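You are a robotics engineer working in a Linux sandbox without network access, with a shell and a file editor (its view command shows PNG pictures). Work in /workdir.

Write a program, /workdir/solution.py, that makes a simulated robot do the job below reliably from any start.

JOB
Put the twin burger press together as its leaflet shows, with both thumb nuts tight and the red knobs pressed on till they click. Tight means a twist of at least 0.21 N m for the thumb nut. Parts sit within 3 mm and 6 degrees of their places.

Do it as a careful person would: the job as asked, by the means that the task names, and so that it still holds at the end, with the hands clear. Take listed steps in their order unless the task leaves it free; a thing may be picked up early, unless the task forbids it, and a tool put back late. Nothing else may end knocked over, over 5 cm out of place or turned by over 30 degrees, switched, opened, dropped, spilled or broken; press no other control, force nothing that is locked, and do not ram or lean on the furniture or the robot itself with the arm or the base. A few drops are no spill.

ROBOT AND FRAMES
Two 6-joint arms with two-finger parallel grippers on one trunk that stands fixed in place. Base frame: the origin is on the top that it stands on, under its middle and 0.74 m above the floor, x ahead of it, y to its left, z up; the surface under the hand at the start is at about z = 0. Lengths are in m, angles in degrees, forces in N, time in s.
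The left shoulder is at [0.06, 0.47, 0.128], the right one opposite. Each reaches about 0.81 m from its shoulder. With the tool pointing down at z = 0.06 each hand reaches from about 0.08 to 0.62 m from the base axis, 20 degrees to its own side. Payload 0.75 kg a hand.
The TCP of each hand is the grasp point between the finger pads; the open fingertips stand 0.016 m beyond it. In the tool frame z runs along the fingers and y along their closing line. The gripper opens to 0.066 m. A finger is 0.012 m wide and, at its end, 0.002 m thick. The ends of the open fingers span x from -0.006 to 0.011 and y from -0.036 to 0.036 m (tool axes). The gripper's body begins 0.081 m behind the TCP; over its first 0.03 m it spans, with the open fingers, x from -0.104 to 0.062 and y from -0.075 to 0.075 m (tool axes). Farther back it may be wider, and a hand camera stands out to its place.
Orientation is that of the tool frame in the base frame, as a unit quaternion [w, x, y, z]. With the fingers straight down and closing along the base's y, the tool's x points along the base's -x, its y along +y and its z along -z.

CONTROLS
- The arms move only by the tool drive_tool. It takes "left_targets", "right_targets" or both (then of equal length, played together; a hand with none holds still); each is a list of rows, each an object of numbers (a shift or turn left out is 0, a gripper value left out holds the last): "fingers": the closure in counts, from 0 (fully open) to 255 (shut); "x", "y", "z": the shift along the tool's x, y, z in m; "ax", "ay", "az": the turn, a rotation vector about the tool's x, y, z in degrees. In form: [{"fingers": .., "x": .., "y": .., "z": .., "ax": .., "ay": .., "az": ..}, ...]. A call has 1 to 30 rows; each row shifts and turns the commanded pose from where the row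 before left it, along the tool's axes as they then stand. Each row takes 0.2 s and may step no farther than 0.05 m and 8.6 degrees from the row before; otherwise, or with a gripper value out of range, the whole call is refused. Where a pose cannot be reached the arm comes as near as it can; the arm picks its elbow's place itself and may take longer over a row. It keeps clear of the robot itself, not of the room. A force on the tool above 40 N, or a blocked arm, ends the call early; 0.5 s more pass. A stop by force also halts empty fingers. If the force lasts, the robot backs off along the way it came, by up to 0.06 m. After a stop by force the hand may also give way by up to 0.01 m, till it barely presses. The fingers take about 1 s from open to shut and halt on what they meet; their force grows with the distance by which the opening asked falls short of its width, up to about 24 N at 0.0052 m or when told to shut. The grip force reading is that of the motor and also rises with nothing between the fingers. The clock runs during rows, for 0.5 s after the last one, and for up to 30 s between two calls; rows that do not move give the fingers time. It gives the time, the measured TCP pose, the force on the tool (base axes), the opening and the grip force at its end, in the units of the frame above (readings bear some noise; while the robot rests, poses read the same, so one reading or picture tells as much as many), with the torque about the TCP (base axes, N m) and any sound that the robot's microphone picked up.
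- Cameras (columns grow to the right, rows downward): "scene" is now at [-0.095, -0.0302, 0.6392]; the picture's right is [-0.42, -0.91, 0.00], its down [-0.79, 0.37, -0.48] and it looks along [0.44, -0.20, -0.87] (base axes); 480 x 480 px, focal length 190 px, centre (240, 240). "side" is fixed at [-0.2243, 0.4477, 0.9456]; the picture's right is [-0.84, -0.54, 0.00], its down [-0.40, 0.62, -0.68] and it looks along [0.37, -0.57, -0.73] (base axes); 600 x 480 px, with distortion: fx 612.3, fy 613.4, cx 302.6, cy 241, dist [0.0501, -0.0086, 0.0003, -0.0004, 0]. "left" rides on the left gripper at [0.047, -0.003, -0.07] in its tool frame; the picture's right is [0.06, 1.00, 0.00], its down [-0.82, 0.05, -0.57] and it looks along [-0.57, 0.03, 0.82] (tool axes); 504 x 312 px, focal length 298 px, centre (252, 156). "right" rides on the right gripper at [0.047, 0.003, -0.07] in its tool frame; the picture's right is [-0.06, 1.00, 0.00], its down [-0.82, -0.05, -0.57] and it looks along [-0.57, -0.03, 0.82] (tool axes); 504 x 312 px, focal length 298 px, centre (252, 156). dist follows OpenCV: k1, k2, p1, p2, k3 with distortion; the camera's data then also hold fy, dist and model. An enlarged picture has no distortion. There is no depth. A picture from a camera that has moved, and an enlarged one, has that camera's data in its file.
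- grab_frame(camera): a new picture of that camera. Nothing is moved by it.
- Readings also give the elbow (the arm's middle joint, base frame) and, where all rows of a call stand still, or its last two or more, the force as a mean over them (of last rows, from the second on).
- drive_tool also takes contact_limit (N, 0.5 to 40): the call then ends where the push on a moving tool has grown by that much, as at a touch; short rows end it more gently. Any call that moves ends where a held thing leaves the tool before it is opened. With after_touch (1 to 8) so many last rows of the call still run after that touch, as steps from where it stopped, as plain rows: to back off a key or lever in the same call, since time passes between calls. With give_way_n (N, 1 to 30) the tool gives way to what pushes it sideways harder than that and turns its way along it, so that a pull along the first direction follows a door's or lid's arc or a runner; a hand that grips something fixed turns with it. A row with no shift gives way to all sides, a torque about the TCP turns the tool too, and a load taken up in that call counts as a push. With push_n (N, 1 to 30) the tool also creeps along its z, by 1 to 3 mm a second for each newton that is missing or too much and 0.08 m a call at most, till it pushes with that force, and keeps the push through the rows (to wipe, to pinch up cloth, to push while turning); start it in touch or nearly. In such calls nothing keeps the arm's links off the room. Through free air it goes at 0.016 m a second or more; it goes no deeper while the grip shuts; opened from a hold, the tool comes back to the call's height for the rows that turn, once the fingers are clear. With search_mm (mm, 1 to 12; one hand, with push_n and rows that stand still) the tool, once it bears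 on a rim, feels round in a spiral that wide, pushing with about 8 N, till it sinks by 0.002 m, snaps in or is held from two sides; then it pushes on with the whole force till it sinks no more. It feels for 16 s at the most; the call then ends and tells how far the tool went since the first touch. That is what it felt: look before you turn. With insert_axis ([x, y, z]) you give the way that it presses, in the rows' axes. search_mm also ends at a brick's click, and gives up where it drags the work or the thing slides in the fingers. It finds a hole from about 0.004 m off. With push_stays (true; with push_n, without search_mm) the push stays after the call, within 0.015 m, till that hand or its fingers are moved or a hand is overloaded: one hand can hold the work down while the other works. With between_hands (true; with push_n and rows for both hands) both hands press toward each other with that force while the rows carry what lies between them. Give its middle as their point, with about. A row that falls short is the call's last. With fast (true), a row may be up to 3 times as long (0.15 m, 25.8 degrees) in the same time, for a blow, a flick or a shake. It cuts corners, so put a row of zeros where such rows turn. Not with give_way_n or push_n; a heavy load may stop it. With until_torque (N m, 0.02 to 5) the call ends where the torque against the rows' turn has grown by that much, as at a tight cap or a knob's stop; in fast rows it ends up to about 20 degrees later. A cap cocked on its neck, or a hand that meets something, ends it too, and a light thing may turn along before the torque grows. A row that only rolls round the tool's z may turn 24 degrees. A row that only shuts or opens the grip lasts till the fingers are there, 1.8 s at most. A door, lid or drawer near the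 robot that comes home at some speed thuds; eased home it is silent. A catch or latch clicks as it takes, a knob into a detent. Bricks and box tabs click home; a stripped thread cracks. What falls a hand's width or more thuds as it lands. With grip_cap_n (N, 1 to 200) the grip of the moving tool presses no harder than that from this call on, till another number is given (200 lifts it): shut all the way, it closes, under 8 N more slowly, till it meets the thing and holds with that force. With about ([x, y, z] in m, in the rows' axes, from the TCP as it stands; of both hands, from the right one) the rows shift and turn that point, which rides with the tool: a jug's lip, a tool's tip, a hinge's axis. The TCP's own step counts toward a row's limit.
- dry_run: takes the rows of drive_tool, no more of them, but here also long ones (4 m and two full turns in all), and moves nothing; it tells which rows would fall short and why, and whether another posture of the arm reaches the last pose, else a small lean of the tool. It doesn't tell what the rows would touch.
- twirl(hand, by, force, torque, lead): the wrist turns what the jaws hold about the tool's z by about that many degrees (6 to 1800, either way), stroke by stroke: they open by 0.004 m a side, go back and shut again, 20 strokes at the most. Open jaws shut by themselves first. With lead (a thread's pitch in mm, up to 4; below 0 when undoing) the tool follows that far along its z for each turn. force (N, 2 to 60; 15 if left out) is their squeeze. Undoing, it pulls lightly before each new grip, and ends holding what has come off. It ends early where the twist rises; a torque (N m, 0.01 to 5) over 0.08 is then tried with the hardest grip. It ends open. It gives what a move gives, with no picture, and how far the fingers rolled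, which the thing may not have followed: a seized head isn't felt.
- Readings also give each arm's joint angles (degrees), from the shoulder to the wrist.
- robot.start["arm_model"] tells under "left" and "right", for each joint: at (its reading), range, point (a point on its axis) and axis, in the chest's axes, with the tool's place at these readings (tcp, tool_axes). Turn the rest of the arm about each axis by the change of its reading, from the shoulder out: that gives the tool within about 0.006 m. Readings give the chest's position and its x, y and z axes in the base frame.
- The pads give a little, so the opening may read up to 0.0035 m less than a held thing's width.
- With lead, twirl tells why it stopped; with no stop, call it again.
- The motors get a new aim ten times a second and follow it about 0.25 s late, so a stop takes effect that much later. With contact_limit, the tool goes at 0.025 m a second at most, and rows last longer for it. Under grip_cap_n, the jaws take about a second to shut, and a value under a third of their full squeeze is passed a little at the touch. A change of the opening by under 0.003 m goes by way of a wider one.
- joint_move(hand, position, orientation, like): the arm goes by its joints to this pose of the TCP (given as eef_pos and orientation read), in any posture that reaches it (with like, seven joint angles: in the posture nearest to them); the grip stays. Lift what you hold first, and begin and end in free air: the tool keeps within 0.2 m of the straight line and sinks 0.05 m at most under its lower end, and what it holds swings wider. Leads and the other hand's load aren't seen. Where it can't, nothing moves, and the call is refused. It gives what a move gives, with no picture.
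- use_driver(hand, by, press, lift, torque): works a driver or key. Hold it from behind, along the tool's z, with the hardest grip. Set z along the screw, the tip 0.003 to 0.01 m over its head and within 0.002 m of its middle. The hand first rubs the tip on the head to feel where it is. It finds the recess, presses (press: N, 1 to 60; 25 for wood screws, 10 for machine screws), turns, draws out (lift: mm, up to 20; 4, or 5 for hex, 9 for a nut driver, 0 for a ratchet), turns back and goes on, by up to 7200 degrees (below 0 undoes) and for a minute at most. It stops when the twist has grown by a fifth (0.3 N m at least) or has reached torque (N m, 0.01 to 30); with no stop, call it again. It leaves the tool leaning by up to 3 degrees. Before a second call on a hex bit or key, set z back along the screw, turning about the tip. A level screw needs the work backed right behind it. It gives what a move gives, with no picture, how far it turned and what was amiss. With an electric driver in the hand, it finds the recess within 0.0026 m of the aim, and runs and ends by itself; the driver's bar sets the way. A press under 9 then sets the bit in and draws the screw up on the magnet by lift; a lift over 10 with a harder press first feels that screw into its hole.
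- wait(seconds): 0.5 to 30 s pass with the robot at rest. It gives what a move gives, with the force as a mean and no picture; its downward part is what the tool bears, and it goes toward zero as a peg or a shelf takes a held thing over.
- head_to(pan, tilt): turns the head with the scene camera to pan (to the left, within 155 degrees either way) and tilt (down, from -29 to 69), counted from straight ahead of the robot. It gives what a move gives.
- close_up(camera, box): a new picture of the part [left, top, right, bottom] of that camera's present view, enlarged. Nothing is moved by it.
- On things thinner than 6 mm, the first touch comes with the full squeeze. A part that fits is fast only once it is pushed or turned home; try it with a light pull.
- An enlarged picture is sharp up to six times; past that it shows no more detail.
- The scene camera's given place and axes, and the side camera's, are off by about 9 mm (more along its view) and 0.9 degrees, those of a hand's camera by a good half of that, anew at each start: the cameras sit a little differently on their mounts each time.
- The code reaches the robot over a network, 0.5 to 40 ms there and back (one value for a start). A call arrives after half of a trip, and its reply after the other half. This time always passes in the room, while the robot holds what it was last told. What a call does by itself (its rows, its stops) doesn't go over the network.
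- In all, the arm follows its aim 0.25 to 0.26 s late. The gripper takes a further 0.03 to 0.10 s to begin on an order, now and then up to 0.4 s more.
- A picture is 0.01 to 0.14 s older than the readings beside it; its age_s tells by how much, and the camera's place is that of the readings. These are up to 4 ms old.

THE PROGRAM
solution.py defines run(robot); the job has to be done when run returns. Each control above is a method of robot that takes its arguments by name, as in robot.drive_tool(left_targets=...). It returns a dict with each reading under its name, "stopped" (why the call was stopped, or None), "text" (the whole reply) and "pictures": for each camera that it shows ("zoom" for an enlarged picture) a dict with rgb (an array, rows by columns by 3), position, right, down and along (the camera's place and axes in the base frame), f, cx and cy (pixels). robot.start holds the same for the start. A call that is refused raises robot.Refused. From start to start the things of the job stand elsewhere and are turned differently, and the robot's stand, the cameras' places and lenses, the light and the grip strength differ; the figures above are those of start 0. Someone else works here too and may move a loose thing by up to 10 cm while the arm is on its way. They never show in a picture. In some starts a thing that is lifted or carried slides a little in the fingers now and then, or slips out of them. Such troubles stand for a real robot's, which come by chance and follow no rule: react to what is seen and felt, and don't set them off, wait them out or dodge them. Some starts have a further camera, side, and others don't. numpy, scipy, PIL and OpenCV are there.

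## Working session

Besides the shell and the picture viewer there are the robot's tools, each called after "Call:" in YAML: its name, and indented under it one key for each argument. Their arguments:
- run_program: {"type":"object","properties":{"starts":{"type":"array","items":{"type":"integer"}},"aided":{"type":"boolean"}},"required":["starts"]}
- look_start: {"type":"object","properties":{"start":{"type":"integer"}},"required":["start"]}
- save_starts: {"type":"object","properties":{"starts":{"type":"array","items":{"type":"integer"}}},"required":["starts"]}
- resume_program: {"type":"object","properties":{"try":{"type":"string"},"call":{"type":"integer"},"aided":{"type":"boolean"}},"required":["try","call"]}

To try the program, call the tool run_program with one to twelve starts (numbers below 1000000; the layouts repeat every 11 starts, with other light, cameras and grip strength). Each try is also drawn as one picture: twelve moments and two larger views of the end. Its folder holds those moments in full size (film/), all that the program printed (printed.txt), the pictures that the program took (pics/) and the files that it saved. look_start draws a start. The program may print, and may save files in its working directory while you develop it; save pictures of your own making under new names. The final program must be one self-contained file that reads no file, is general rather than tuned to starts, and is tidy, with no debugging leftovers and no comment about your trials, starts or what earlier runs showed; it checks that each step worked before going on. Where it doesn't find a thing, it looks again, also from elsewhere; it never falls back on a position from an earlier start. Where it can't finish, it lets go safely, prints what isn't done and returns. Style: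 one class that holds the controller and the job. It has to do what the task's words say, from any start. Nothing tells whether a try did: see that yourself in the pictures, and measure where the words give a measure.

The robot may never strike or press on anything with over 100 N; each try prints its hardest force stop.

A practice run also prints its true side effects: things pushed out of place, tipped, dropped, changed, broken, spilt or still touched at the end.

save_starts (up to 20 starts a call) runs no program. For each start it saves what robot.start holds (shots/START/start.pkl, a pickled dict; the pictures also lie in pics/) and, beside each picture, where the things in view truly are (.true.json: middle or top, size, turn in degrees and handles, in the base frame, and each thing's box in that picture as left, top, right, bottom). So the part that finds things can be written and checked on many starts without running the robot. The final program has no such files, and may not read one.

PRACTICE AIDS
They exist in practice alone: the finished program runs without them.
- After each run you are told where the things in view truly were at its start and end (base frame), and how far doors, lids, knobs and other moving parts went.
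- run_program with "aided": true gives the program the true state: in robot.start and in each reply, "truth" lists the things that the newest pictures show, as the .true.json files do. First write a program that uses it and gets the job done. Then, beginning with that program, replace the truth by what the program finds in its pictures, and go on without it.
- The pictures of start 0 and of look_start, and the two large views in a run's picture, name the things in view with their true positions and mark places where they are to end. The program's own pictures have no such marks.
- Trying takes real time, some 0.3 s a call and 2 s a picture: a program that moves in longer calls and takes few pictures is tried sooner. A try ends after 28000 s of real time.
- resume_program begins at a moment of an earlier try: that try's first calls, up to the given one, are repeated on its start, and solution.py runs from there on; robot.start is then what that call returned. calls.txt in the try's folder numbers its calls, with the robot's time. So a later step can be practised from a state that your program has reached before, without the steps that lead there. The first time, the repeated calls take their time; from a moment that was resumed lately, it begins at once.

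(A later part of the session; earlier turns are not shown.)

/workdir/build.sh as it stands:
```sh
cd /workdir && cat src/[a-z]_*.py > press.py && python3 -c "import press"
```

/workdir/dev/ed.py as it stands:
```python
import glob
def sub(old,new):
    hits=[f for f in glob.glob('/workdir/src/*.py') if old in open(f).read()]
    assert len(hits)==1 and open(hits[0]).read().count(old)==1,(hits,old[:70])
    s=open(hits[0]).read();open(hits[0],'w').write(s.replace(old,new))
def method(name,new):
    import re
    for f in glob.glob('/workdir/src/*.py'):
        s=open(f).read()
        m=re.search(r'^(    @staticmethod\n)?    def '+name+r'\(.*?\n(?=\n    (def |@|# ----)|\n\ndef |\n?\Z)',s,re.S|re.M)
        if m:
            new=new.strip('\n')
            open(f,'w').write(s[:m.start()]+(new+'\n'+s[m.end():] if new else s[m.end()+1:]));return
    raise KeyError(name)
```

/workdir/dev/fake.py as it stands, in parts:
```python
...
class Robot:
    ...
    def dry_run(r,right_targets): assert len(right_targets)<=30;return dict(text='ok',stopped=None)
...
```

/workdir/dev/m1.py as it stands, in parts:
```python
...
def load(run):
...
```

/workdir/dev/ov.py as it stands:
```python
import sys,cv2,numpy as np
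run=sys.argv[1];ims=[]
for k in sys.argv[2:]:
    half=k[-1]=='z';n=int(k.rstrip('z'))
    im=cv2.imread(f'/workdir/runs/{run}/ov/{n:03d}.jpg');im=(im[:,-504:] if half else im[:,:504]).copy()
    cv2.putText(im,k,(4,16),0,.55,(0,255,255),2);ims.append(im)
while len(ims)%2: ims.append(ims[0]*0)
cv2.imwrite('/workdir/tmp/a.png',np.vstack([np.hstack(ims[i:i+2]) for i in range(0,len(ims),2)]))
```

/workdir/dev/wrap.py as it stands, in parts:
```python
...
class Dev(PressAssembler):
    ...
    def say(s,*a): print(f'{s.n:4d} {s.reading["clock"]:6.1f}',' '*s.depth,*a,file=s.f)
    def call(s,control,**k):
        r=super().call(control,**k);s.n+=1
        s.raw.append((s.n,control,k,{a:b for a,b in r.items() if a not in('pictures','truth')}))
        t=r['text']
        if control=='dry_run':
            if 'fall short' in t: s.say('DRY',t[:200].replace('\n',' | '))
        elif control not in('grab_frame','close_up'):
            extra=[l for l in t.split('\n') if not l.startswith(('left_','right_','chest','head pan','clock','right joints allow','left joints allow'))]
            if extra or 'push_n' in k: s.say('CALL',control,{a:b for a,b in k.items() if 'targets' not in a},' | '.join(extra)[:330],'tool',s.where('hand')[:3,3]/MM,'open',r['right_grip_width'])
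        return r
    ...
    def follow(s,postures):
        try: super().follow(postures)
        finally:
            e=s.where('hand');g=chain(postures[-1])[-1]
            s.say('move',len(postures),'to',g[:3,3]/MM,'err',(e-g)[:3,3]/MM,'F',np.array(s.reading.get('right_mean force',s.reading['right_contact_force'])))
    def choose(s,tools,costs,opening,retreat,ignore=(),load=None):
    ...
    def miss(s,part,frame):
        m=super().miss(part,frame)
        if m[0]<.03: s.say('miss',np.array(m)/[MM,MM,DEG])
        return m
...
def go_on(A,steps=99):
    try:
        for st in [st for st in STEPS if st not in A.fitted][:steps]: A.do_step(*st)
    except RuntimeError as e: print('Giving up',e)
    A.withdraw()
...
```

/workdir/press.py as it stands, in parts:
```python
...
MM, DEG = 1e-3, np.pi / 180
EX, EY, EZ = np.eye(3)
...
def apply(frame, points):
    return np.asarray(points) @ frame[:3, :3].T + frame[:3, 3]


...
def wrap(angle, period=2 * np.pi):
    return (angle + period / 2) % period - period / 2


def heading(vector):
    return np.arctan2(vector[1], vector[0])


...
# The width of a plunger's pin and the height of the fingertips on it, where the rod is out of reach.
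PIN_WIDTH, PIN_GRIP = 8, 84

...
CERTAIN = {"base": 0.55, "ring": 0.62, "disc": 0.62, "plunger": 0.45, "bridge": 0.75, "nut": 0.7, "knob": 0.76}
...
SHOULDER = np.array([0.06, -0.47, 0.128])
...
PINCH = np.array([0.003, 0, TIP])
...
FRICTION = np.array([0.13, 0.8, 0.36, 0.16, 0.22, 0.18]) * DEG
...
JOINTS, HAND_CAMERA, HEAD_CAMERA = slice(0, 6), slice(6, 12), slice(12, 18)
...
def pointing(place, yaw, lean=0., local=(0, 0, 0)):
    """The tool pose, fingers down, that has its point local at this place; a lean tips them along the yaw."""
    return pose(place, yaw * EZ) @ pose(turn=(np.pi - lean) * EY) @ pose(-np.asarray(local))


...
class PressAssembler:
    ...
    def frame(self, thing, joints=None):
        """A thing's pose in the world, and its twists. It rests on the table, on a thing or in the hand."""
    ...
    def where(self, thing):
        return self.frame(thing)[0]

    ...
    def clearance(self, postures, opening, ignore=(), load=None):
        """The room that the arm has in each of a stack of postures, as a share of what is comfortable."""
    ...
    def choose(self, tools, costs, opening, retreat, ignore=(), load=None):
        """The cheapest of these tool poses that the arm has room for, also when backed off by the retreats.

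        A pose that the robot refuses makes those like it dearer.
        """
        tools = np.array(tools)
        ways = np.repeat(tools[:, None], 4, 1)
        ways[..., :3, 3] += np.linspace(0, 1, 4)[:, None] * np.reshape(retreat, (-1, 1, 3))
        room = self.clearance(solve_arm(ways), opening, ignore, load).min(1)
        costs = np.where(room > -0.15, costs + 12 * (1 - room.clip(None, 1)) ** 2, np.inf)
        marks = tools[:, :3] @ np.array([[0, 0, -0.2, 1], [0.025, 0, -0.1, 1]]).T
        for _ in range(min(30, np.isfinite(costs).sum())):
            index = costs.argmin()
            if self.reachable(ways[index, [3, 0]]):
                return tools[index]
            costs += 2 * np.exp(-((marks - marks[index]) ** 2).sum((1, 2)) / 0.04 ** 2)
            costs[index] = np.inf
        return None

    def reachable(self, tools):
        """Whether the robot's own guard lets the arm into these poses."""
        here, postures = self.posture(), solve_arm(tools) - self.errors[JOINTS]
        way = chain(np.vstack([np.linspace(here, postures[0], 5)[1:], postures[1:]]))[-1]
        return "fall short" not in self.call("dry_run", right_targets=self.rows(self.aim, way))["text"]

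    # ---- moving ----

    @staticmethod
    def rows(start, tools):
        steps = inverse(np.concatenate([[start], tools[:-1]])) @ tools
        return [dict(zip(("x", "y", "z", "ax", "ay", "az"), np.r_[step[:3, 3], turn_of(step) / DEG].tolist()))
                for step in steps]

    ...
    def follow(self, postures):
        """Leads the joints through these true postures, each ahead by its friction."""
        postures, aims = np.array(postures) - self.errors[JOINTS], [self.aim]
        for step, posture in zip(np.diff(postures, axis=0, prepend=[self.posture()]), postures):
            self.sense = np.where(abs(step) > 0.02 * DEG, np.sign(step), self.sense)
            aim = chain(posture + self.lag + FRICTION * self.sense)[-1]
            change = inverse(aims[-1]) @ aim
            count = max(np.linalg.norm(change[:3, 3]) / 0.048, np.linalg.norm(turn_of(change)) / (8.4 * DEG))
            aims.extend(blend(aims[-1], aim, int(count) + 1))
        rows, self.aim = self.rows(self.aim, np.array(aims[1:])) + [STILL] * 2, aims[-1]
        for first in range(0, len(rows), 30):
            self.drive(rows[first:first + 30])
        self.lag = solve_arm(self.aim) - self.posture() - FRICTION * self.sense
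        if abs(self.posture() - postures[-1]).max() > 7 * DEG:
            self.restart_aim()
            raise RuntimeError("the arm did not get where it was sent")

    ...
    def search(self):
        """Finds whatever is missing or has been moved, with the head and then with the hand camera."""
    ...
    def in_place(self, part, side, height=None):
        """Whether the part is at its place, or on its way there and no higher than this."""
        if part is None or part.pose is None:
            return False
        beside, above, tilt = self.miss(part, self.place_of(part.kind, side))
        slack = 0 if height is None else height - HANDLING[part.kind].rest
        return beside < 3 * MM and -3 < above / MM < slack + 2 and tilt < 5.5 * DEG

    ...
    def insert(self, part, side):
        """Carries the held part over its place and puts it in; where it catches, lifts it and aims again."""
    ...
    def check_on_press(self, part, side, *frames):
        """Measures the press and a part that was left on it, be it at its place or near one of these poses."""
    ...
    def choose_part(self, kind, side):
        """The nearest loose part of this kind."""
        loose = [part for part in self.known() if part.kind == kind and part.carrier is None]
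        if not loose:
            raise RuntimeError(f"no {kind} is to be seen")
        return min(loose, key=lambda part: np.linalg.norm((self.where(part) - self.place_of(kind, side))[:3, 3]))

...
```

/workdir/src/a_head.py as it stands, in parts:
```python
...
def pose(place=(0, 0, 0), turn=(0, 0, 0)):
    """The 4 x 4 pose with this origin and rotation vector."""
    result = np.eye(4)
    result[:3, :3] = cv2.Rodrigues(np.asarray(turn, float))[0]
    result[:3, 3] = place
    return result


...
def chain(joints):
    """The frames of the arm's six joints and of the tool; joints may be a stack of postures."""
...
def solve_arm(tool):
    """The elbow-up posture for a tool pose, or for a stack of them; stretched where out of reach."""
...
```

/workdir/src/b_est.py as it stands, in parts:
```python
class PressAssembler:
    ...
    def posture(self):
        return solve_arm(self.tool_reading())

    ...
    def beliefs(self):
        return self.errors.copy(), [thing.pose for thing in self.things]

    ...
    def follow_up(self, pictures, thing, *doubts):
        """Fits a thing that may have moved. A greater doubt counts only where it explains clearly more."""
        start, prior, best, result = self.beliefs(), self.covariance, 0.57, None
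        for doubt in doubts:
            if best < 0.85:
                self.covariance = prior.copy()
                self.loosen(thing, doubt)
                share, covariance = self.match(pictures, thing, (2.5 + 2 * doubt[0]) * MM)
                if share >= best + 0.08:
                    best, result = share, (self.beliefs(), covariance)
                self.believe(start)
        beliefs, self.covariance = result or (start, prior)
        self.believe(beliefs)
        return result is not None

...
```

View /workdir/tmp/a.png

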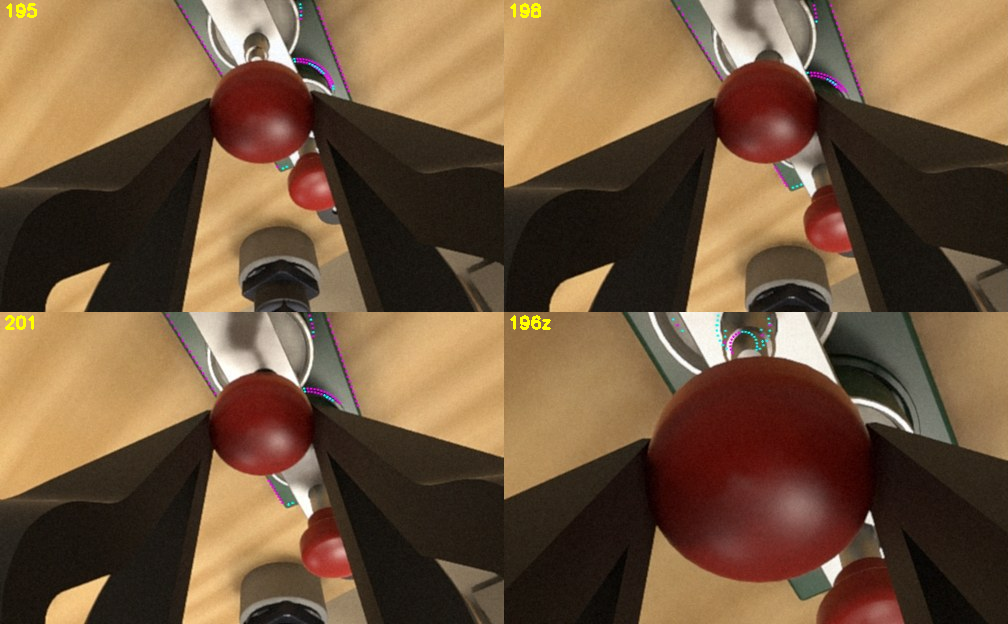

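```bash
cd /workdir; python3 - <<'E'
s=open('dev/wrap.py').read()
s=s.replace("        if m[0]<.03: s.say('miss'","        if m[0]<.03 and part not in s.fitted.values(): s.say('miss'").replace("part not in s.fitted.values()","not any(part is x for x in s.fitted.values())")
open('dev/wrap.py','w').write(s)
E
grep "do_step" runs/014_start28/log.txt runs/014_start23/log.txt runs/014_start31/log.txt | cut -c1-70; cat > solution.py <<'E'
import sys; sys.path[:0]=['/workdir','/workdir/dev']
import wrap as W
from press import *
def job(A):
    W.go_on(A,1)
def run(robot): W.run(robot, job, ('014_start28', 299))
E
```

```text
runs/014_start28/log.txt:  40   42.6  >> do_step ring 1
runs/014_start28/log.txt:  97  116.7  >> do_step ring -1
runs/014_start28/log.txt: 135  165.6  >> do_step disc 1
runs/014_start28/log.txt: 211  257.3  >> do_step disc -1
runs/014_start28/log.txt: 253  304.9  >> do_step plunger 1
runs/014_start28/log.txt: 299  358.9  >> do_step plunger -1
runs/014_start28/log.txt: 552  417.6   !! do_step the plunger could no
runs/014_start23/log.txt:  41   49.2  >> do_step ring 1
runs/014_start23/log.txt:  79  101.2  >> do_step ring -1
runs/014_start23/log.txt: 135  165.9  >> do_step disc 1
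runs/014_start23/log.txt: 181  216.2  >> do_step disc -1
runs/014_start23/log.txt: 262  313.6  >> do_step plunger 1
runs/014_start23/log.txt: 324  386.1  >> do_step plunger -1
runs/014_start23/log.txt: 373  442.6  >> do_step bridge 0
runs/014_start23/log.txt: 429  514.7  >> do_step nut 1
runs/014_start23/log.txt: 544  667.9  >> do_step nut -1
runs/014_start23/log.txt: 724  893.4  >> do_step knob 1
runs/014_start23/log.txt: 772  948.6  >> do_step knob -1
runs/014_start31/log.txt:  39   37.8  >> do_step ring 1
runs/014_start31/log.txt:  80   90.2  >> do_step ring -1
runs/014_start31/log.txt: 156  190.6  >> do_step disc 1
runs/014_start31/log.txt: 274  339.8   !! do_step the disc could not b
```

Call:
resume_program:
  try: "014_start28"
  call: 299

```text
start 28: the program ran to its end; ended at 604 s after 221 calls; force stops 0; side effects: none; picture: runs/018_start28/film.png
truly, at the start (base frame, m): press base middle [0.303, -0.265, 0.051], turned -93.0 degrees; press bridge middle [0.212, -0.268, 0.005], turned -89.0 degrees; mould ring middle [0.319, -0.104, 0.016], turned 90.0 degrees; mould disc middle [0.289, -0.005, 0.005], turned 26.0 degrees; press plunger middle [0.311, -0.502, 0.047], turned 116.0 degrees; mould ring middle [0.101, -0.288, 0.016], turned 144.0 degrees; mould disc middle [0.15, 0.115, 0.005], turned -43.0 degrees; press plunger middle [0.158, -0.548, 0.047], turned -123.0 degrees; thumb nut middle [0.401, -0.219, 0.008], turned -122.0 degrees; push knob middle [0.399, -0.364, 0.013], turned 172.0 degrees; thumb nut middle [0.361, -0.42, 0.008], turned -23.0 degrees; push knob middle [0.499, -0.457, 0.013], turned 34.0 degrees; pump spout middle [0.309, 0.128, 0.011], turned -90.0 degrees; pump plunger middle [0.275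, 0.215, 0.061], turned 90.0 degrees; valve ball middle [0.217, 0.167, 0.019], turned 90.0 degrees; pump plunger middle [0.323, 0.215, 0.061], turned 90.0 degrees
truly, at the end (base frame, m): press base middle [0.303, -0.265, 0.051], turned -93.0 degrees; press bridge middle [0.212, -0.268, 0.005], turned -89.0 degrees; mould ring middle [0.305, -0.228, 0.033], turned -12.0 degrees; mould disc middle [0.305, -0.229, 0.022], turned 166.0 degrees; press plunger middle [0.306, -0.229, 0.074], turned 53.0 degrees; mould ring middle [0.302, -0.3, 0.033], turned 122.0 degrees; mould disc middle [0.303, -0.299, 0.022], turned -13.0 degrees; press plunger middle [0.158, -0.548, 0.047], turned -123.0 degrees; thumb nut middle [0.401, -0.219, 0.008], turned -122.0 degrees; push knob middle [0.399, -0.364, 0.013], turned 172.0 degrees; thumb nut middle [0.361, -0.42, 0.008], turned -23.0 degrees; push knob middle [0.499, -0.457, 0.013], turned 34.0 degrees; mustard jar middle [0.34, 0.515, 0.053], turned -93.0 degrees; ketchup jar middle [0.24, 0.515, 0.053], turned -86.0 degrees; pump stand middle [0.333, 0.36, 0.02], turned -90.0 degrees; drip pan middle [0.216, 0.36, 0.008], turned -92.0 degrees
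Setback with a plunger: the fingers met something at the plunger.
Setback with a plunger: the fingers met something at the plunger.
Setback with a plunger: the fingers met something at the plunger.
Setback with a plunger: the arm did not get where it was sent.
Setback with a plunger: the fingers met something at the plunger.
Setback with a plunger: the fingers met something at the plunger.
Setback with a plunger: the fingers met something at the plunger.
Giving up the plunger could not be fitted
The hand could not withdraw: the arm did not get where it was sent.
```

```bash
cd /workdir; grep -v DRY runs/018_start28/log.txt | cut -c1-170 | head -48; grep -c DRY runs/018_start28/log.txt; grep DRY runs/018_start28/log.txt | cut -c1-260 | head -2; grep -E "choose|!!|CALL" runs/018_start28/log.txt | cut -c1-220
```

```text
 299  359.0  >> do_step plunger -1
 299  359.0   >> take plunger
 300  360.8    grip 66 -> 65.8
 330  360.8    choose None
 331  360.8    choose q [-30.5 -36.6 147.1  -3.5  74.4 -32.6] lean 6 room 0.89
 333  369.4    move 33 to [ 177.1 -546.9  183.6] err [-1.5  0.9  4.2] F [ 2.3 -0.8  1. ]
 335  369.4    fit#88 plunger ok 0.94 at [ 164.8 -549.1    0. ] d [ 1.2 -1.4  0. ] tilt [-0. -0.] 
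 337  372.5    move 8 to [ 173.5 -548.6  138.8] err [ 0.1  0.6 -0.9] F [-0.4 -0.3  1.9]
 339  372.5    fit#89 plunger ok 0.92 at [ 164.7 -548.7    0. ] d [-0.1  0.3  0. ] tilt [-0. -0.] 
 340  373.9    grip 30 -> 29.9
 341  375.5    move 3 to [ 172.9 -548.3  133.8] err [0.8 1.  0.5] F [ 2.8 -1.1  1.5]
 342  376.6    move 1 to [ 173.4 -548.1  134.3] err [-0.1 -0.1 -0.3] F [ 2.1 -0.5  1.4]
 343  378.5    move 5 to [ 171.9 -548.3  124.5] err [ 0.1  0.  -1. ] F [-0.5  0.2  1.7]
 344  380.4    move 5 to [ 170.8 -548.4  113.8] err [-0.3 -0.6 -0.5] F [-0.   0.4  1.9]
 345  382.4    move 5 to [ 169.8 -548.4  103.7] err [-0.4 -0.2  0.8] F [-0.1  0.2  2.1]
 346  383.9    move 3 to [ 169.4 -548.4  100. ] err [-0.2  0.1  4.1] F [-0.5  0.3  1.9]
 347  385.4    move 3 to [ 169.4 -548.4  100. ] err [-0.5  0.1  4. ] F [-0.5  0.7  1.5]
 348  387.0    move 3 to [ 169.4 -548.4  100. ] err [-0.7  0.1  3.8] F [-0.5  0.5  1.4]
 349  388.5    move 3 to [ 169.4 -548.4  100. ] err [-0.8  0.1  3.6] F [-0.8  0.4  1.4]
 350  390.0    move 3 to [ 169.4 -548.4  100. ] err [-1.1  0.4  3.3] F [-0.8  0.7  1.3]
 350  390.0    !! take the fingers met something at the plunger
 350  390.0   >> recover -1 plunger False
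 352  392.5    grip 42 -> 41.9
 353  395.2    move 9 to [ 168.4 -548.1  160. ] err [ 5.5 -3.5  0.6] F [ 0.2 -0.6 -2. ]
 354  396.5    grip 66 -> 65.8
 354  396.5    >> search
 355  400.3     move 14 to [ 340. -440.  270.] err [ 10.    5.3 -10.9] F [-2.9 -0.1 -2. ]
 356  400.3   >> take plunger
 357  402.2    grip 66 -> 65.8
 358  402.2    choose q [-30.7 -34.2 149.6  -3.6  69.6 -32.4] lean 6 room 0.95
 359  406.1    move 14 to [ 178.1 -548.   165.6] err [-4.1  2.4  5.8] F [ 2.3 -0.6  1.9]
 361  406.1    fit#90 plunger ok 0.95 at [ 164.9 -549.1    0. ] d [ 0.2 -0.4 -0. ] tilt [-0. -0.] 
 363  409.1    move 8 to [ 173.6 -548.7  120.8] err [-5.8  2.2 -1. ] F [-0.5  0.5  2. ]
 365  409.1    fit#91 plunger ok 0.91 at [ 164.4 -548.6    0. ] d [-0.5  0.5 -0. ] tilt [-0. -0.] 
 366  410.6    grip 30 -> 29.9
 367  412.3    move 4 to [ 172.6 -548.2  115.8] err [-1.  -1.1  0.2] F [-0.4  0.3  1.7]
 368  413.4    move 1 to [ 172.8 -548.3  116. ] err [-0.3  0.  -0.5] F [ 0.1 -0.3  1.6]
 369  415.4    move 5 to [ 171.5 -548.2  105.8] err [-0.6  0.9  0.2] F [-0.3  0.5  1.9]
 370  417.3    move 5 to [ 170.6 -548.3   96.4] err [-0.3  0.1  8.1] F [-0.5 -0.3  2. ]
 371  419.2    move 5 to [ 170.4 -548.3   94.8] err [-0.3  0.4  9.3] F [-0.4 -0.2  1.3]
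 372  421.1    move 5 to [ 170.3 -548.3   94.3] err [-0.4  0.6  9.2] F [-0.7 -0.2  1.1]
 373  423.1    move 5 to [ 170.3 -548.3   93.8] err [-0.4  0.7  9.6] F [-0.3 -0.1  1.1]
 374  425.0    move 5 to [ 170.3 -548.3   93.6] err [-0.6  0.7  9.6] F [-1.   0.2  0.6]
 375  426.9    move 5 to [ 170.2 -548.3   93.4] err [-0.6  0.8  9.5] F [-0.6  0.3  0.5]
 376  428.8    move 5 to [ 170.2 -548.3   93.1] err [-0.6  0.9  9.7] F [-0.7  0.   0.6]
 376  428.8    !! take the fingers met something at the plunger
 376  428.8   >> recover -1 plunger True
 378  431.3    grip 42 -> 41.9
60
 301  360.8    DRY right hand would fall short: row 5 (row 5: the arm would meet the robot's body; short by 0.017 m and 0.0 degrees; no clear posture reaches the last pose from here; it does with the tool turned by [30.
 302  360.8    DRY right hand would fall short: row 5 (row 5: the arm would meet the robot's body; short by 0.017 m and 0.0 degrees; no clear posture reaches the last pose from here; it does with the tool turned by [28.
 330  360.8    choose None
 331  360.8    choose q [-30.5 -36.6 147.1  -3.5  74.4 -32.6] lean 6 room 0.89
 350  390.0    !! take the fingers met something at the plunger
 358  402.2    choose q [-30.7 -34.2 149.6  -3.6  69.6 -32.4] lean 6 room 0.95
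 376  428.8    !! take the fingers met something at the plunger
 385  442.9    choose q [-30.7 -34.3 149.7  -3.6  69.7 -32.4] lean 6 room 0.94
 405  475.0    !! take the fingers met something at the plunger
 408  480.2    !! recover the arm did not get where it was sent
 445  491.8    choose None
 446  491.8    choose q [-30.9 -36.2 147.   -3.5  74.3 -32.7] lean 6 room 0.95
 464  516.2    !! take the fingers met something at the plunger
 472  528.2    choose q [-30.8 -34.3 149.7  -3.6  69.7 -32.4] lean 6 room 0.94
 490  554.6    !! take the fingers met something at the plunger
 498  566.7    choose q [-30.8 -34.3 149.7  -3.6  69.7 -32.4] lean 6 room 0.94
 518  598.4    !! take the fingers met something at the plunger
 518  598.4   !! do_step the plunger could not be fitted
```

```bash
cd /workdir; python3 - <<'E'
import pickle,numpy as np
raw=pickle.load(open('runs/018_start28/raw.pkl','rb'))
for n,c,k,r in raw:
    if n in(331,358): print(n,r['text'][:600])
    if n==301: print(n,r['text'][:600])
    if n in(345,346,350,370,376): print(n,r['right_eef_pos'],r['right_joint angles'],r['right_contact_force'],r['right_ft_torque'],r['right_elbow'],[l for l in r['text'].split('\n') if not l.startswith(('left_','right_','chest','head'))], np.round([sum(x.get(a,0) for x in k['right_targets']) for a in('x','y','z','ax','ay','az')],4))
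E
python3 dev/ov.py 018_start28 88 89 91 91z; ls runs/018_start28/film | head -20
```

```text
301 right hand would fall short: row 5 (row 5: the arm would meet the robot's body; short by 0.017 m and 0.0 degrees; no clear posture reaches the last pose from here; it does with the tool turned by [30.0, -1.0, -3.0] degrees about the base axes)
331 every row is in reach
345 [0.1672, -0.5414, 0.1038] [-32.0, -36.7, 0.0, 146.5, -1.1, 76.5, -30.7] [0.9, -0.1, 2.8] [0.07, 0.07, 0.03] [-0.0509, -0.4, 0.404] ['clock: 382.4', "right joints allow a turn about the tool's z of: [200.0, -140.0]"] [-2.000e-04  2.000e-04  9.700e-03  2.165e-01 -3.769e-01 -2.370e-02]
346 [0.167, -0.5412, 0.1034] [-32.0, -36.6, 0.0, 146.6, -1.1, 76.5, -30.7] [-0.5, -0.2, 1.7] [0.08, 0.07, 0.03] [-0.0509, -0.4, 0.404] ['clock: 383.9', "right joints allow a turn about the tool's z of: [200.0, -140.0]"] [-0.001   0.0009  0.0044 -0.6088 -0.4068  0.0962]
350 [0.1661, -0.5408, 0.1026] [-32.0, -36.6, 0.0, 146.8, -1.1, 76.4, -30.7] [-0.1, 0.1, 0.3] [0.05, 0.05, -0.02] [-0.051, -0.401, 0.4042] ['clock: 390.0', "right joints allow a turn about the tool's z of: [200.0, -140.0]"] [-9.000e-04 -3.000e-04  3.300e-03 -1.960e-01 -3.691e-01  6.500e-02]
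358 every row is in reach
370 [0.1682, -0.541, 0.1037] [-32.0, -36.4, 0.0, 146.5, -0.8, 76.3, -31.0] [0.2, 0.2, 1.6] [0.06, 0.06, 0.04] [-0.05, -0.401, 0.405] ['clock: 417.3', "right joints allow a turn about the tool's z of: [200.0, -140.0]"] [ 0.001  -0.0014  0.0095  0.5216  0.6021  0.2718]
376 [0.1676, -0.5403, 0.102] [-32.0, -36.3, 0.0, 146.7, -0.8, 76.3, -31.0] [-0.3, 1.0, -0.2] [0.03, 0.05, 0.02] [-0.05, -0.401, 0.405] ['clock: 428.8', "right joints allow a turn about the tool's z of: [200.0, -140.0]"] [ 0.0018  0.0005  0.0083  0.1558 -0.2725  0.4355]
00_0s.png
01_32s.png
02_64s.png
03_91s.png
04_117s.png
05_148s.png
06_195s.png
07_245s.png
08_306s.png
09_379s.png
10_496s.png
11_604s.png
```

```bash
cd /workdir; python3 - <<'E'
import sys; sys.path.insert(0,'dev')
from ed import *
method('reachable','''
    def reachable(self, tools):
        """Whether the robot's own guard lets the arm into these poses, and a little beyond the last."""
        beyond = [pose(0.007 * side - 0.005 * EZ) @ tools[-1] for side in (EX, EY, -EX, -EY)]
        here, postures = self.posture(), solve_arm(np.array([*tools, *beyond])) - self.errors[JOINTS]
        way = chain(np.vstack([np.linspace(here, postures[0], 5)[1:], postures[1:]]))[-1]
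        return "fall short" not in self.call("dry_run", right_targets=self.rows(self.aim, way))["text"]
''')
sub('''        self.lag = solve_arm(self.aim) - self.posture() - FRICTION * self.sense
''','''        self.lag = np.clip(solve_arm(self.aim) - self.posture() - FRICTION * self.sense, -3 * DEG, 3 * DEG)
''')
s=open('dev/wrap.py').read()
s=s.replace("'err',(e-g)[:3,3]/MM,'F'","'err',(e-g)[:3,3]/MM,f'lag {abs(s.lag).max()/DEG:.1f}','F'").replace("s.say('DRY',t[:200].replace('\\n',' | '))","s.say('DRY',t[29:120].replace('\\n',' | '))")
open('dev/wrap.py','w').write(s)
E
sh build.sh
```

```text
(no output)
```

Call:
resume_program:
  try: "014_start28"
  call: 299

```text
start 28: the program ran to its end; ended at 422 s after 465 calls; force stops 0; side effects: none; picture: runs/019_start28/film.png
truly, at the start (base frame, m): press base middle [0.303, -0.265, 0.051], turned -93.0 degrees; press bridge middle [0.212, -0.268, 0.005], turned -89.0 degrees; mould ring middle [0.319, -0.104, 0.016], turned 90.0 degrees; mould disc middle [0.289, -0.005, 0.005], turned 26.0 degrees; press plunger middle [0.311, -0.502, 0.047], turned 116.0 degrees; mould ring middle [0.101, -0.288, 0.016], turned 144.0 degrees; mould disc middle [0.15, 0.115, 0.005], turned -43.0 degrees; press plunger middle [0.158, -0.548, 0.047], turned -123.0 degrees; thumb nut middle [0.401, -0.219, 0.008], turned -122.0 degrees; push knob middle [0.399, -0.364, 0.013], turned 172.0 degrees; thumb nut middle [0.361, -0.42, 0.008], turned -23.0 degrees; push knob middle [0.499, -0.457, 0.013], turned 34.0 degrees; pump spout middle [0.309, 0.128, 0.011], turned -90.0 degrees; pump plunger middle [0.275, 0.215, 0.061], turned 90.0 degrees; valve ball middle [0.217, 0.167, 0.019], turned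 90.0 degrees; pump plunger middle [0.323, 0.215, 0.061], turned 90.0 degrees
truly, at the end (base frame, m): press base middle [0.303, -0.265, 0.051], turned -93.0 degrees; press bridge middle [0.212, -0.268, 0.005], turned -89.0 degrees; mould ring middle [0.305, -0.228, 0.033], turned -12.0 degrees; press plunger middle [0.306, -0.229, 0.074], turned 53.0 degrees; mould ring middle [0.302, -0.3, 0.033], turned 122.0 degrees; mould disc middle [0.303, -0.299, 0.022], turned -13.0 degrees; press plunger middle [0.158, -0.548, 0.047], turned -123.0 degrees; thumb nut middle [0.401, -0.219, 0.008], turned -122.0 degrees; push knob middle [0.399, -0.364, 0.013], turned 172.0 degrees; thumb nut middle [0.361, -0.42, 0.008], turned -23.0 degrees; push knob middle [0.499, -0.457, 0.013], turned 34.0 degrees; mustard jar middle [0.34, 0.515, 0.053], turned -93.0 degrees; ketchup jar middle [0.24, 0.515, 0.053], turned -86.0 degrees; pump stand middle [0.333, 0.36, 0.02], turned -90.0 degrees; screw collar middle [0.325, 0.603, 0.009], turned 90.0 degrees; drip pan middle [0.216, 0.36, 0.008], turned -92.0 degrees
Setback with a plunger: there is no way to take the plunger.
Setback with a plunger: there is no way to take the plunger.
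Setback with a plunger: there is no way to take the plunger.
Setback with a plunger: there is no way to take the plunger.
Setback with a plunger: there is no way to take the plunger.
Setback with a plunger: there is no way to take the plunger.
Setback with a plunger: there is no way to take the plunger.
Giving up the plunger could not be fitted
```

```bash
cd /workdir; grep -v DRY runs/019_start28/log.txt | cut -c1-150 | head -48; grep -c DRY runs/019_start28/log.txt
```

```text
 299  359.0  >> do_step plunger -1
 299  359.0   >> take plunger
 300  360.8    grip 66 -> 65.8
 330  360.8    choose None
 360  360.8    choose None
 360  360.8    !! take there is no way to take the plunger
 360  360.8   >> recover -1 plunger False
 362  363.8    grip 78 -> 65.8
 363  365.5    move 4 to [ 308.9 -228.6  188.5] err [-0.3 -0.6  2.1] lag 0.6 F [-0.  -0.1 -2.3]
 364  366.4    grip 66 -> 65.8
 364  366.4    >> search
 365  371.8     move 22 to [ 340. -440.  270.] err [-0.6  1.1  1.7] lag 0.5 F [ 0.6  0.1 -1.8]
 366  371.8   >> take plunger
 367  373.7    grip 66 -> 65.8
 397  373.7    choose None
 427  373.7    choose None
 427  373.7    !! take there is no way to take the plunger
 427  373.7   >> recover -1 plunger True
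 429  376.7    grip 78 -> 65.8
 430  378.4    move 4 to [ 339.5 -439.   293.2] err [-0.7 -1.3 -0.9] lag 0.3 F [-2.9 -0.2 -2.8]
 431  379.3    grip 66 -> 65.8
 431  379.3    >> search
 432  381.1     move 4 to [ 340. -440.  270.] err [1.  1.1 1.2] lag 0.4 F [ 3.2 -0.1  1.9]
 433  381.1   >> take plunger
 434  382.9    grip 66 -> 65.8
 464  382.9    choose None
 494  382.9    choose None
 494  382.9    !! take there is no way to take the plunger
 494  382.9   >> recover -1 plunger False
 496  385.9    grip 78 -> 65.8
 497  387.6    move 4 to [ 340.4 -438.9  290.9] err [-0.3 -0.1 -0.5] lag 0.4 F [-2.6 -0.1 -2.7]
 498  388.6    grip 66 -> 65.8
 498  388.6    >> search
 499  390.1     move 3 to [ 340. -440.  270.] err [0.7 0.3 1.2] lag 0.4 F [2.9 0.5 2.1]
 500  390.1   >> take plunger
 501  391.9    grip 66 -> 65.8
 531  391.9    choose None
 561  391.9    choose None
 561  391.9    !! take there is no way to take the plunger
 561  391.9   >> recover -1 plunger True
 563  394.9    grip 78 -> 65.8
 564  396.6    move 4 to [ 340.1 -439.8  290.8] err [ 0.3  0.4 -1. ] lag 0.2 F [-2.9 -0.1 -2.7]
 565  397.6    grip 66 -> 65.8
 565  397.6    >> search
 566  399.1     move 3 to [ 340. -440.  270.] err [0.2 0.3 1.5] lag 0.5 F [3.  0.1 2.1]
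 567  399.1   >> take plunger
 568  401.0    grip 66 -> 65.8
 598  401.0    choose None
420
```

```bash
cd /workdir; cat > solution.py <<'E'
import sys,re,pickle; sys.path[:0]=['/workdir','/workdir/dev']
import wrap as W
from press import *
def job(A):
    part=A.choose_part('plunger',-1);frame=A.where(part);radial=heading(frame[:3,3]-SHOULDER)
    out=[]
    for yaw in range(-180,180,20):
        for lean in range(-48,49,12):
            tool=pointing(apply(frame,40*MM*EZ),radial+yaw*DEG,lean*DEG,PINCH)
            ways=np.array([pose(h*MM*EZ)@tool for h in (110,90,80,70,60,50,44,38,32,26,18,10,0)])
            q=solve_arm(ways)
            room=A.clearance(q,0.03,[part])
            if room[6]<-0.5: out.append((yaw,lean,None,room,q,''));continue
            postures=q-A.errors[JOINTS]
            way=chain(np.vstack([np.linspace(A.posture(),postures[0],5)[1:],postures[1:]]))[-1]
            t=A.robot.dry_run(right_targets=A.rows(A.aim,way))['text']
            out.append((yaw,lean,1,room,postures,t))
    pickle.dump(out,open('map.pkl','wb'))
def run(robot): W.run(robot, job, ('014_start28', 299))
E
```

```text
(no output)
```

Call:
resume_program:
  try: "014_start28"
  call: 299

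```text
start 28: the program ran to its end; ended at 360 s after 80 calls; force stops 0; side effects: none; picture: runs/020_start28/film.png
truly, at the start (base frame, m): press base middle [0.303, -0.265, 0.051], turned -93.0 degrees; press bridge middle [0.212, -0.268, 0.005], turned -89.0 degrees; mould ring middle [0.319, -0.104, 0.016], turned 90.0 degrees; mould disc middle [0.289, -0.005, 0.005], turned 26.0 degrees; press plunger middle [0.311, -0.502, 0.047], turned 116.0 degrees; mould ring middle [0.101, -0.288, 0.016], turned 144.0 degrees; mould disc middle [0.15, 0.115, 0.005], turned -43.0 degrees; press plunger middle [0.158, -0.548, 0.047], turned -123.0 degrees; thumb nut middle [0.401, -0.219, 0.008], turned -122.0 degrees; push knob middle [0.399, -0.364, 0.013], turned 172.0 degrees; thumb nut middle [0.361, -0.42, 0.008], turned -23.0 degrees; push knob middle [0.499, -0.457, 0.013], turned 34.0 degrees; pump spout middle [0.309, 0.128, 0.011], turned -90.0 degrees; pump plunger middle [0.275, 0.215, 0.061], turned 90.0 degrees; valve ball middle [0.217, 0.167, 0.019], turned 90.0 degrees; pump plunger middle [0.323, 0.215, 0.061], turned 90.0 degrees
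truly, at the end (base frame, m): press base middle [0.303, -0.265, 0.051], turned -93.0 degrees; press bridge middle [0.212, -0.268, 0.005], turned -89.0 degrees; mould ring middle [0.305, -0.228, 0.033], turned -12.0 degrees; mould disc middle [0.305, -0.229, 0.022], turned 166.0 degrees; press plunger middle [0.306, -0.229, 0.074], turned 53.0 degrees; mould ring middle [0.302, -0.3, 0.033], turned 122.0 degrees; mould disc middle [0.303, -0.299, 0.022], turned -13.0 degrees; press plunger middle [0.158, -0.548, 0.047], turned -123.0 degrees; thumb nut middle [0.401, -0.219, 0.008], turned -122.0 degrees; push knob middle [0.399, -0.364, 0.013], turned 172.0 degrees; thumb nut middle [0.361, -0.42, 0.008], turned -23.0 degrees; push knob middle [0.499, -0.457, 0.013], turned 34.0 degrees; mustard jar middle [0.34, 0.515, 0.053], turned -93.0 degrees; ketchup jar middle [0.24, 0.515, 0.053], turned -86.0 degrees; pump stand middle [0.333, 0.36, 0.02], turned -90.0 degrees; screw collar middle [0.325, 0.603, 0.009], turned 90.0 degrees
```

```bash
cd /workdir; python3 - <<'E'
import pickle,re,numpy as np
out=pickle.load(open('runs/020_start28/map.pkl','rb'))
H=[150]*4+[130,120,110,100,90,84,78,72,66,58,50,40]
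row={}
for yaw,lean,ok,room,q,t in out:
    if ok is None: s='    .    '
    else:
        m=re.search(r'short: rows? (\d+)',t);h=40 if not m else H[max(int(m[1])-2,0)]
        s=f'{h:3d}/{min(room[6],9):4.1f} '
    row.setdefault(yaw,[]).append(s)
print('     ',' '.join(f'{l:6d}   ' for l in range(-48,49,12)))
for y,r in row.items(): print(f'{y:5d}',' '.join(r))
print([t[:420] for y,l,ok,r,q,t in out if y==0 and l==0])
print(set(re.sub(r'[-\d.]+','#',t)[20:110] for y,l,ok,r,q,t in out))
E
```

```text
         -48       -36       -24       -12         0        12        24        36        48   
 -180     .         .         .         .         .         .         .         .         .    
 -160     .         .         .      90/-0.5   84/ 0.4   84/ 0.8   78/ 0.2      .         .    
 -140     .         .         .      84/-0.5   84/ 0.4   84/ 0.6   84/ 1.1   84/ 1.2   84/ 1.1 
 -120     .         .         .      84/ 0.1   84/ 0.5   84/ 0.6   90/ 0.6   90/ 1.5   90/ 2.4 
 -100     .         .         .      84/-0.0   84/ 0.5   84/ 0.3   90/ 0.5   90/ 0.3   90/ 1.1 
  -80     .         .         .         .      84/-0.1   90/ 0.3   90/-0.1   90/-0.1   90/-0.3 
  -60     .         .         .         .      84/-0.4   90/ 0.3   90/-0.1      .         .    
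  -40     .         .         .         .      84/-0.4   90/ 0.2   90/-0.4      .         .    
  -20     .         .         .         .      84/ 0.2      .         .         .         .    
    0     .         .      40/-0.4   84/ 0.2   84/-0.0      .         .         .         .    
   20  78/-0.2   78/-0.0   84/ 0.2   84/ 0.5   84/ 0.2      .         .         .         .    
   40  84/ 1.2   84/ 1.2   84/ 1.1   84/ 1.1   84/ 0.5   84/ 0.2   78/-0.4      .         .    
   60  90/ 2.7   90/ 2.2   90/ 1.3   84/ 0.4   84/ 0.5   84/ 0.3   78/-0.1      .         .    
   80  90/ 1.6   90/ 0.9   90/ 0.2   90/ 0.4   84/ 0.5   84/ 0.3   84/-0.1      .         .    
  100  90/ 0.1   90/-0.3   90/-0.2   90/ 0.1   84/ 0.5   84/ 0.3   84/-0.5      .         .    
  120     .         .         .      90/ 0.1   84/ 0.5   84/ 0.6      .         .         .    
  140     .         .         .      90/-0.5   84/ 0.4   84/ 0.6      .         .         .    
  160     .         .         .      90/-0.5   84/ 0.4   84/ 1.1   78/-0.3      .         .    
["right hand would fall short: row 11, 12, 13, 14, 15, 16 (row 11: the arm would meet the robot's body; short by 0.006 m and 0.0 degrees; no clear posture reaches the last pose from here)"]
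{'', "l short: row #, #, #, #, #, # (row #: the arm would meet the robot's body; short by # m an", "l short: row #, #, #, #, # (row #: the arm would meet the robot's body; short by # m and #", "l short: row #, # (row #: the arm would meet the robot's body; short by # m and # degrees;", "l short: row #, #, #, #, #, #, # (row #: the arm would meet the robot's body; short by # m", 'h'}
```

```bash
cd /workdir; python3 - <<'E'
import sys; sys.path.insert(0,'dev')
from ed import *
sub("0.007 * side - 0.005 * EZ","0.006 * side - 0.003 * EZ")
sub("PIN_WIDTH, PIN_GRIP = 8, 84","PIN_WIDTH, PIN_GRIP = 8, 88")
E
sh build.sh;  cat > solution.py <<'E'
import sys; sys.path[:0]=['/workdir','/workdir/dev']
import wrap as W
from press import *
def job(A):
    W.go_on(A,1)
def run(robot): W.run(robot, job, ('014_start28', 299))
E
```

```text
(no output)
```

Call:
resume_program:
  try: "014_start28"
  call: 299

```text
start 28: the program ran to its end; ended at 466 s after 112 calls; force stops 0; side effects: none; picture: runs/021_start28/film.png
truly, at the start (base frame, m): press base middle [0.303, -0.265, 0.051], turned -93.0 degrees; press bridge middle [0.212, -0.268, 0.005], turned -89.0 degrees; mould ring middle [0.319, -0.104, 0.016], turned 90.0 degrees; mould disc middle [0.289, -0.005, 0.005], turned 26.0 degrees; press plunger middle [0.311, -0.502, 0.047], turned 116.0 degrees; mould ring middle [0.101, -0.288, 0.016], turned 144.0 degrees; mould disc middle [0.15, 0.115, 0.005], turned -43.0 degrees; press plunger middle [0.158, -0.548, 0.047], turned -123.0 degrees; thumb nut middle [0.401, -0.219, 0.008], turned -122.0 degrees; push knob middle [0.399, -0.364, 0.013], turned 172.0 degrees; thumb nut middle [0.361, -0.42, 0.008], turned -23.0 degrees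; push knob middle [0.499, -0.457, 0.013], turned 34.0 degrees; pump spout middle [0.309, 0.128, 0.011], turned -90.0 degrees; pump plunger middle [0.275, 0.215, 0.061], turned 90.0 degrees; valve ball middle [0.217, 0.167, 0.019], turned 90.0 degrees; pump plunger middle [0.323, 0.215, 0.061], turned 90.0 degrees
truly, at the end (base frame, m): press base middle [0.303, -0.265, 0.051], turned -93.0 degrees; press bridge middle [0.212, -0.268, 0.005], turned -89.0 degrees; mould ring middle [0.305, -0.228, 0.033], turned -12.0 degrees; press plunger middle [0.306, -0.229, 0.074], turned 53.0 degrees; mould ring middle [0.302, -0.301, 0.033], turned 122.0 degrees; mould disc middle [0.303, -0.299, 0.022], turned -13.0 degrees; press plunger middle [0.302, -0.301, 0.074], turned 25.0 degrees; thumb nut middle [0.401, -0.219, 0.008], turned -122.0 degrees; push knob middle [0.399, -0.364, 0.013], turned 172.0 degrees; thumb nut middle [0.361, -0.42, 0.008], turned -23.0 degrees; push knob middle [0.499, -0.457, 0.013], turned 34.0 degrees; mustard jar middle [0.34, 0.515, 0.053], turned -93.0 degrees; ketchup jar middle [0.24, 0.515, 0.053], turned -86.0 degrees; pump stand middle [0.333, 0.36, 0.02], turned -90.0 degrees; screw collar middle [0.325, 0.603, 0.009], turned 90.0 degrees; drip pan middle [0.216, 0.36, 0.008], turned -92.0 degrees
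```

```bash
cd /workdir; grep -v DRY runs/021_start28/log.txt | cut -c1-150 | head -32; grep -vE "DRY| move " runs/021_start28/log.txt | cut -c1-150 | tail -n +16 | head -44
```

```text
 299  359.0  >> do_step plunger -1
 299  359.0   >> take plunger
 300  360.8    grip 66 -> 65.8
 330  360.8    choose None
 331  360.8    choose q [-30.5 -36.9 146.5  -3.4  75.4 -32.7] lean 6 room 0.89
 333  369.3    move 33 to [ 177.1 -546.9  187.6] err [-1.8  0.9  4.4] lag 1.2 F [ 2.3 -0.7  1. ]
 335  369.3    fit#88 plunger ok 0.95 at [ 164.9 -549.4    0. ] d [ 1.2 -1.7  0. ] tilt [-0. -0.] 
 337  372.3    move 8 to [ 173.6 -548.9  142.8] err [ 0.9  1.  -1.3] lag 0.7 F [-0.5  1.   1.7]
 339  372.3    fit#89 plunger ok 0.92 at [ 164.8 -549.     0. ] d [-0.1  0.3  0. ] tilt [-0. -0.] 
 340  373.8    grip 30 -> 29.9
 341  375.3    move 3 to [ 173.  -548.6  137.8] err [-0.7 -0.4  1.3] lag 1.2 F [ 2.3 -0.7  1.5]
 342  376.6    move 2 to [ 173.  -548.6  137.8] err [ 0.2  0.5 -1.6] lag 0.4 F [-0.8  0.1  1.6]
 343  378.5    move 5 to [ 171.8 -548.6  126.6] err [0.3 0.8 1.5] lag 0.9 F [ 2.4 -0.6  1. ]
 344  380.4    move 5 to [ 171.  -548.7  118.6] err [ 0.6 -0.8 -1.1] lag 0.8 F [-0.1  0.4  2. ]
 345  382.4    move 5 to [ 169.8 -548.7  108. ] err [-0.1  0.  -1.1] lag 1.1 F [0.  0.5 2. ]
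 346  383.9    move 3 to [ 169.4 -548.8  104. ] err [-1.1  0.7  0.3] lag 0.7 F [ 0.4 -0.7  1.9]
 347  385.2    grip 0 -> 6.8
 347  385.2    >> draw_out plunger
 348  387.5     move 7 to [ 184.9 -560.4  109.1] err [-0.1  0.2 -0.3] lag 0.7 F [-2.   1.7 -1.6]
 349  389.5    move 5 to [ 188.1 -560.   138.6] err [-0.6 -0.7  1.4] lag 0.7 F [ 0.6 -0.6 -3. ]
 351  389.5    fit#90 plunger ok 0.90 at [ 184.3 -561.6   36. ] d [-0.1 -0.   0.1] tilt [-0.6  0.3] in hand [ -7.6  -0.  103.8] 7 
 351  389.5   >> set_aside plunger
 352  389.5    choose q [ -3.2 -12.3 128.2  -7.   65.6 -74.2] lean 7 room 4.02
 353  394.3    move 14 to [ 317.8 -506.5  129. ] err [-0.4  1.9 -1.8] lag 0.5 F [-2.7  0.9 -1.4]
 355  394.3    fit#91 plunger ok 0.97 at [ 315.8 -509.1   23.4] d [ 0.  -0.1  0.1] tilt [0.3 0.2] in hand [ -7.5  -0.  103.7] 6 
 356  396.1    move 4 to [ 317.9 -506.6  121.2] err [1.7 0.4 1.2] lag 0.8 F [0.7 0.2 1.1]
 357  397.9    move 4 to [ 317.9 -506.6  116.4] err [-0.  -0.5 -1.5] lag 0.4 F [0.6 0.5 0.5]
 358  399.6    move 4 to [ 317.9 -506.6  108.9] err [-0.4 -0.5  0.7] lag 0.6 F [-0.1  0.2  1. ]
 359  401.3    move 4 to [ 317.9 -506.6  103.9] err [-0.6 -0.   0.6] lag 0.5 F [-0.3  0.5  6. ]
 359  401.3    >> let_go plunger None
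 360  402.4     move 1 to [ 317.4 -506.6  104.4] err [ 0.1  0.  -0. ] lag 0.5 F [-0.8  0.4  2.9]
 361  403.8     grip 24 -> 23.7
 361  403.8     grip 24 -> 23.7
 362  406.7   >> take plunger
 363  408.2    grip 66 -> 66.0
 364  408.2    choose q [ -9.  -10.5 130.9   0.   59.6  -0. ] lean 0 room 2.56
 367  412.6    fit#92 plunger ok 0.91 at [ 316.4 -511.1   -0. ] d [-0.3 -0.6 -0. ] tilt [-0.  0.] 
 371  415.5    fit#93 plunger ok 0.89 at [ 316.2 -510.7    0. ] d [-0.2  0.3  0. ] tilt [-0. -0.] 
 372  417.0    grip 30 -> 29.9
 378  426.9    grip 0 -> 10.9
 378  426.9    >> draw_out plunger
 381  428.8    fit#94 plunger ok 0.84 0.84 0.84 at [ 316.  -508.5   28.5] d [-0.4  0.1 -0.1] tilt [-0.2 -0.1] in hand [ 3.1 -0.  81.8] 0 
 381  428.8   >> insert plunger -1
 382  428.8    choose q [ 35.6  -5.9 120.2  -0.2  65.8 -31.8] lean 0 room 2.79
 386  434.8    fit#95 plunger ok 0.84 0.84 0.84 at [ 306.5 -300.5  116.5] d [ 0.  -0.  -0.1] tilt [-0.3  0.7] in hand [ 3.1 -0.  81.9] 0 
 386  434.8    fit#96 base ok 0.92 at [ 305.7 -262.    -0. ] d [0.2 0.  0. ] tilt [-0. -0.] yaw 87.6
 386  434.8    fit#97 ring NO 0.00 0.00 at [ 303.5 -297.2   16.7] d [0. 0. 0.] tilt [ 0.1 -0.1] on base [-35.2   0.6  16.8] 
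 390  438.2    fit#98 plunger ok 0.88 at [ 302.2 -296.7   59.1] d [-0.  0.  0.] tilt [-0.1  0. ] in hand [ 3.1 -0.  81.9] 0 
 390  438.2    fit#99 base ok 0.89 at [ 305.5 -262.    -0. ] d [-0.1  0.1  0. ] tilt [-0. -0.] yaw 87.7
 390  438.2    fit#100 ring ok 0.80 0.92 at [ 304.6 -298.    17.1] d [ 1.1 -0.8  0.4] tilt [ 0.6 -0.3] on base [-36.   -0.5  17.1] 
 390  438.2    >> lower_in plunger -1
 404  454.8    fit#101 plunger ok 0.66 0.67 0.63 at [ 304.5 -298.8   26.8] d [-0.  -0.1 -0. ] tilt [-0.1  0.2] in hand [ 3.2 -0.  81.9] 0 
 404  454.8    fit#102 base ok 0.92 at [ 305.5 -261.6   -0. ] d [-0.1  0.3  0. ] tilt [-0. -0.] yaw 87.6
 404  454.8    fit#103 ring ok 0.84 0.84 at [ 303.8 -297.9   16.9] d [ 0.   0.1 -0.1] tilt [ 1.  -0.2] on base [-36.3   0.1  17. ] 
 404  454.8    miss [ 1.3 -0.2  0.2]
 404  454.8   >> let_go plunger base
 406  457.9    grip 24 -> 23.9
 409  460.6   fit#104 base ok 0.89 at [ 306.2 -261.6   -0. ] d [ 0.8 -0.   0. ] tilt [-0. -0.] yaw 87.6
 409  460.6   fit#105 ring ok 0.88 at [ 304.9 -297.7   17. ] d [-0. -0.  0.] tilt [ 0.  -0.1] on base [-36.1  -0.2  17. ] 
 409  460.6   fit#106 plunger ok 0.89 at [ 305.3 -298.4   26.9] d [ 0.5 -0.7 -0. ] tilt [-0.3  0.1] on base [-36.6  -0.6  27. ] 
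 409  460.6   miss [ 0.9 -0.   0.3]
 409  460.6  >> withdraw
 410  462.4   grip 66 -> 65.8
 411  466.2  errors [ 1.8  0.2 -0.2 -2.6 -1.2 -1.8] [ 1.8  4.2 -1.6] wall -0.6475000000000046 real 122.31657671928406
```

```bash
cd /workdir; python3 - <<'E'
import sys; sys.path.insert(0,'dev')
from ed import *
sub('''        start, prior, best, result = self.beliefs(), self.covariance, 0.57, None
''','''        start, prior, best, result = self.beliefs(), self.covariance, min(CERTAIN[thing.kind] - 0.03, 0.57), None
''')
E
sh build.sh; awk '$1>=262 && $1<=373' runs/014_start23/log.txt | grep -E "fit#.* ring|let_go|miss|do_step|!!" | cut -c1-120 | tail -22
```

```text
 262  313.6   miss [1.5 1.  1.8]
 262  313.6  >> do_step plunger 1
 287  347.1    fit#79 ring NO 0.00 at [ 252.3 -132.8   17.1] d [0. 0. 0.] tilt [ 0.2 -0.2] 
 291  349.8    fit#82 ring NO 0.00 at [ 252.7 -134.4   17.1] d [0. 0. 0.] tilt [ 0.2 -0.2] 
 304  365.2    fit#85 ring ok 0.77 at [ 253.9 -134.4   16.9] d [ 1.3  1.5 -0.2] tilt [ 0.2 -0.2] 
 304  365.2    miss [6.  1.5 2.2]
 308  367.6    fit#88 ring ok 0.80 at [ 254.4 -137.9   16.9] d [ 0.9 -3.5 -0. ] tilt [ 0.2 -0.2] 
 319  380.7    fit#91 ring NO 0.62 at [ 254.3 -136.7   16.9] d [0. 0. 0.] tilt [ 0.2 -0.2] 
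 319  380.7    miss [1.8 1.2 0.7]
 319  380.7   >> let_go plunger base
 324  386.1   miss [2.  1.4 1.3]
 324  386.1  >> do_step plunger -1
 348  415.6    fit#99 ring ok 0.91 at [ 253.3 -204.6   17. ] d [ 0.   0.1 -0. ] tilt [0.3 0.1] 
 352  418.6    fit#102 ring ok 0.88 at [ 253.5 -204.2   17. ] d [-0.   0.8 -0. ] tilt [0.3 0.1] 
 368  437.1    fit#105 ring ok 0.77 at [ 253.4 -205.    17. ] d [ 0.2 -1.9  0. ] tilt [0.3 0.1] 
 368  437.1    miss [ 0.9 -0.2  0.1]
 368  437.1   >> let_go plunger base
 373  442.6   miss [ 1.5 -0.6  0.1]
 373  442.6  >> do_step bridge 0
```

```bash
cd /workdir; python3 dev/replay.py runs/014_start23 322; cat > solution.py <<'E'
import sys; sys.path[:0]=['/workdir','/workdir/dev']
import wrap as W
from press import *
def job(A):
    part=[p for p in A.parts if p.kind=='plunger' and p.carrier is A.base][0]
    A.clicked=False
    print(A.check_on_press(part,1,A.where(part)),A.in_place(part,1))
    A.fitted['plunger',1]=part
    W.go_on(A,2)
def run(robot): W.run(robot, job, ('014_start23', 322))
E
```

```text
saved 322 [('ring', 1), ('ring', -1), ('disc', 1), ('disc', -1)] None
```

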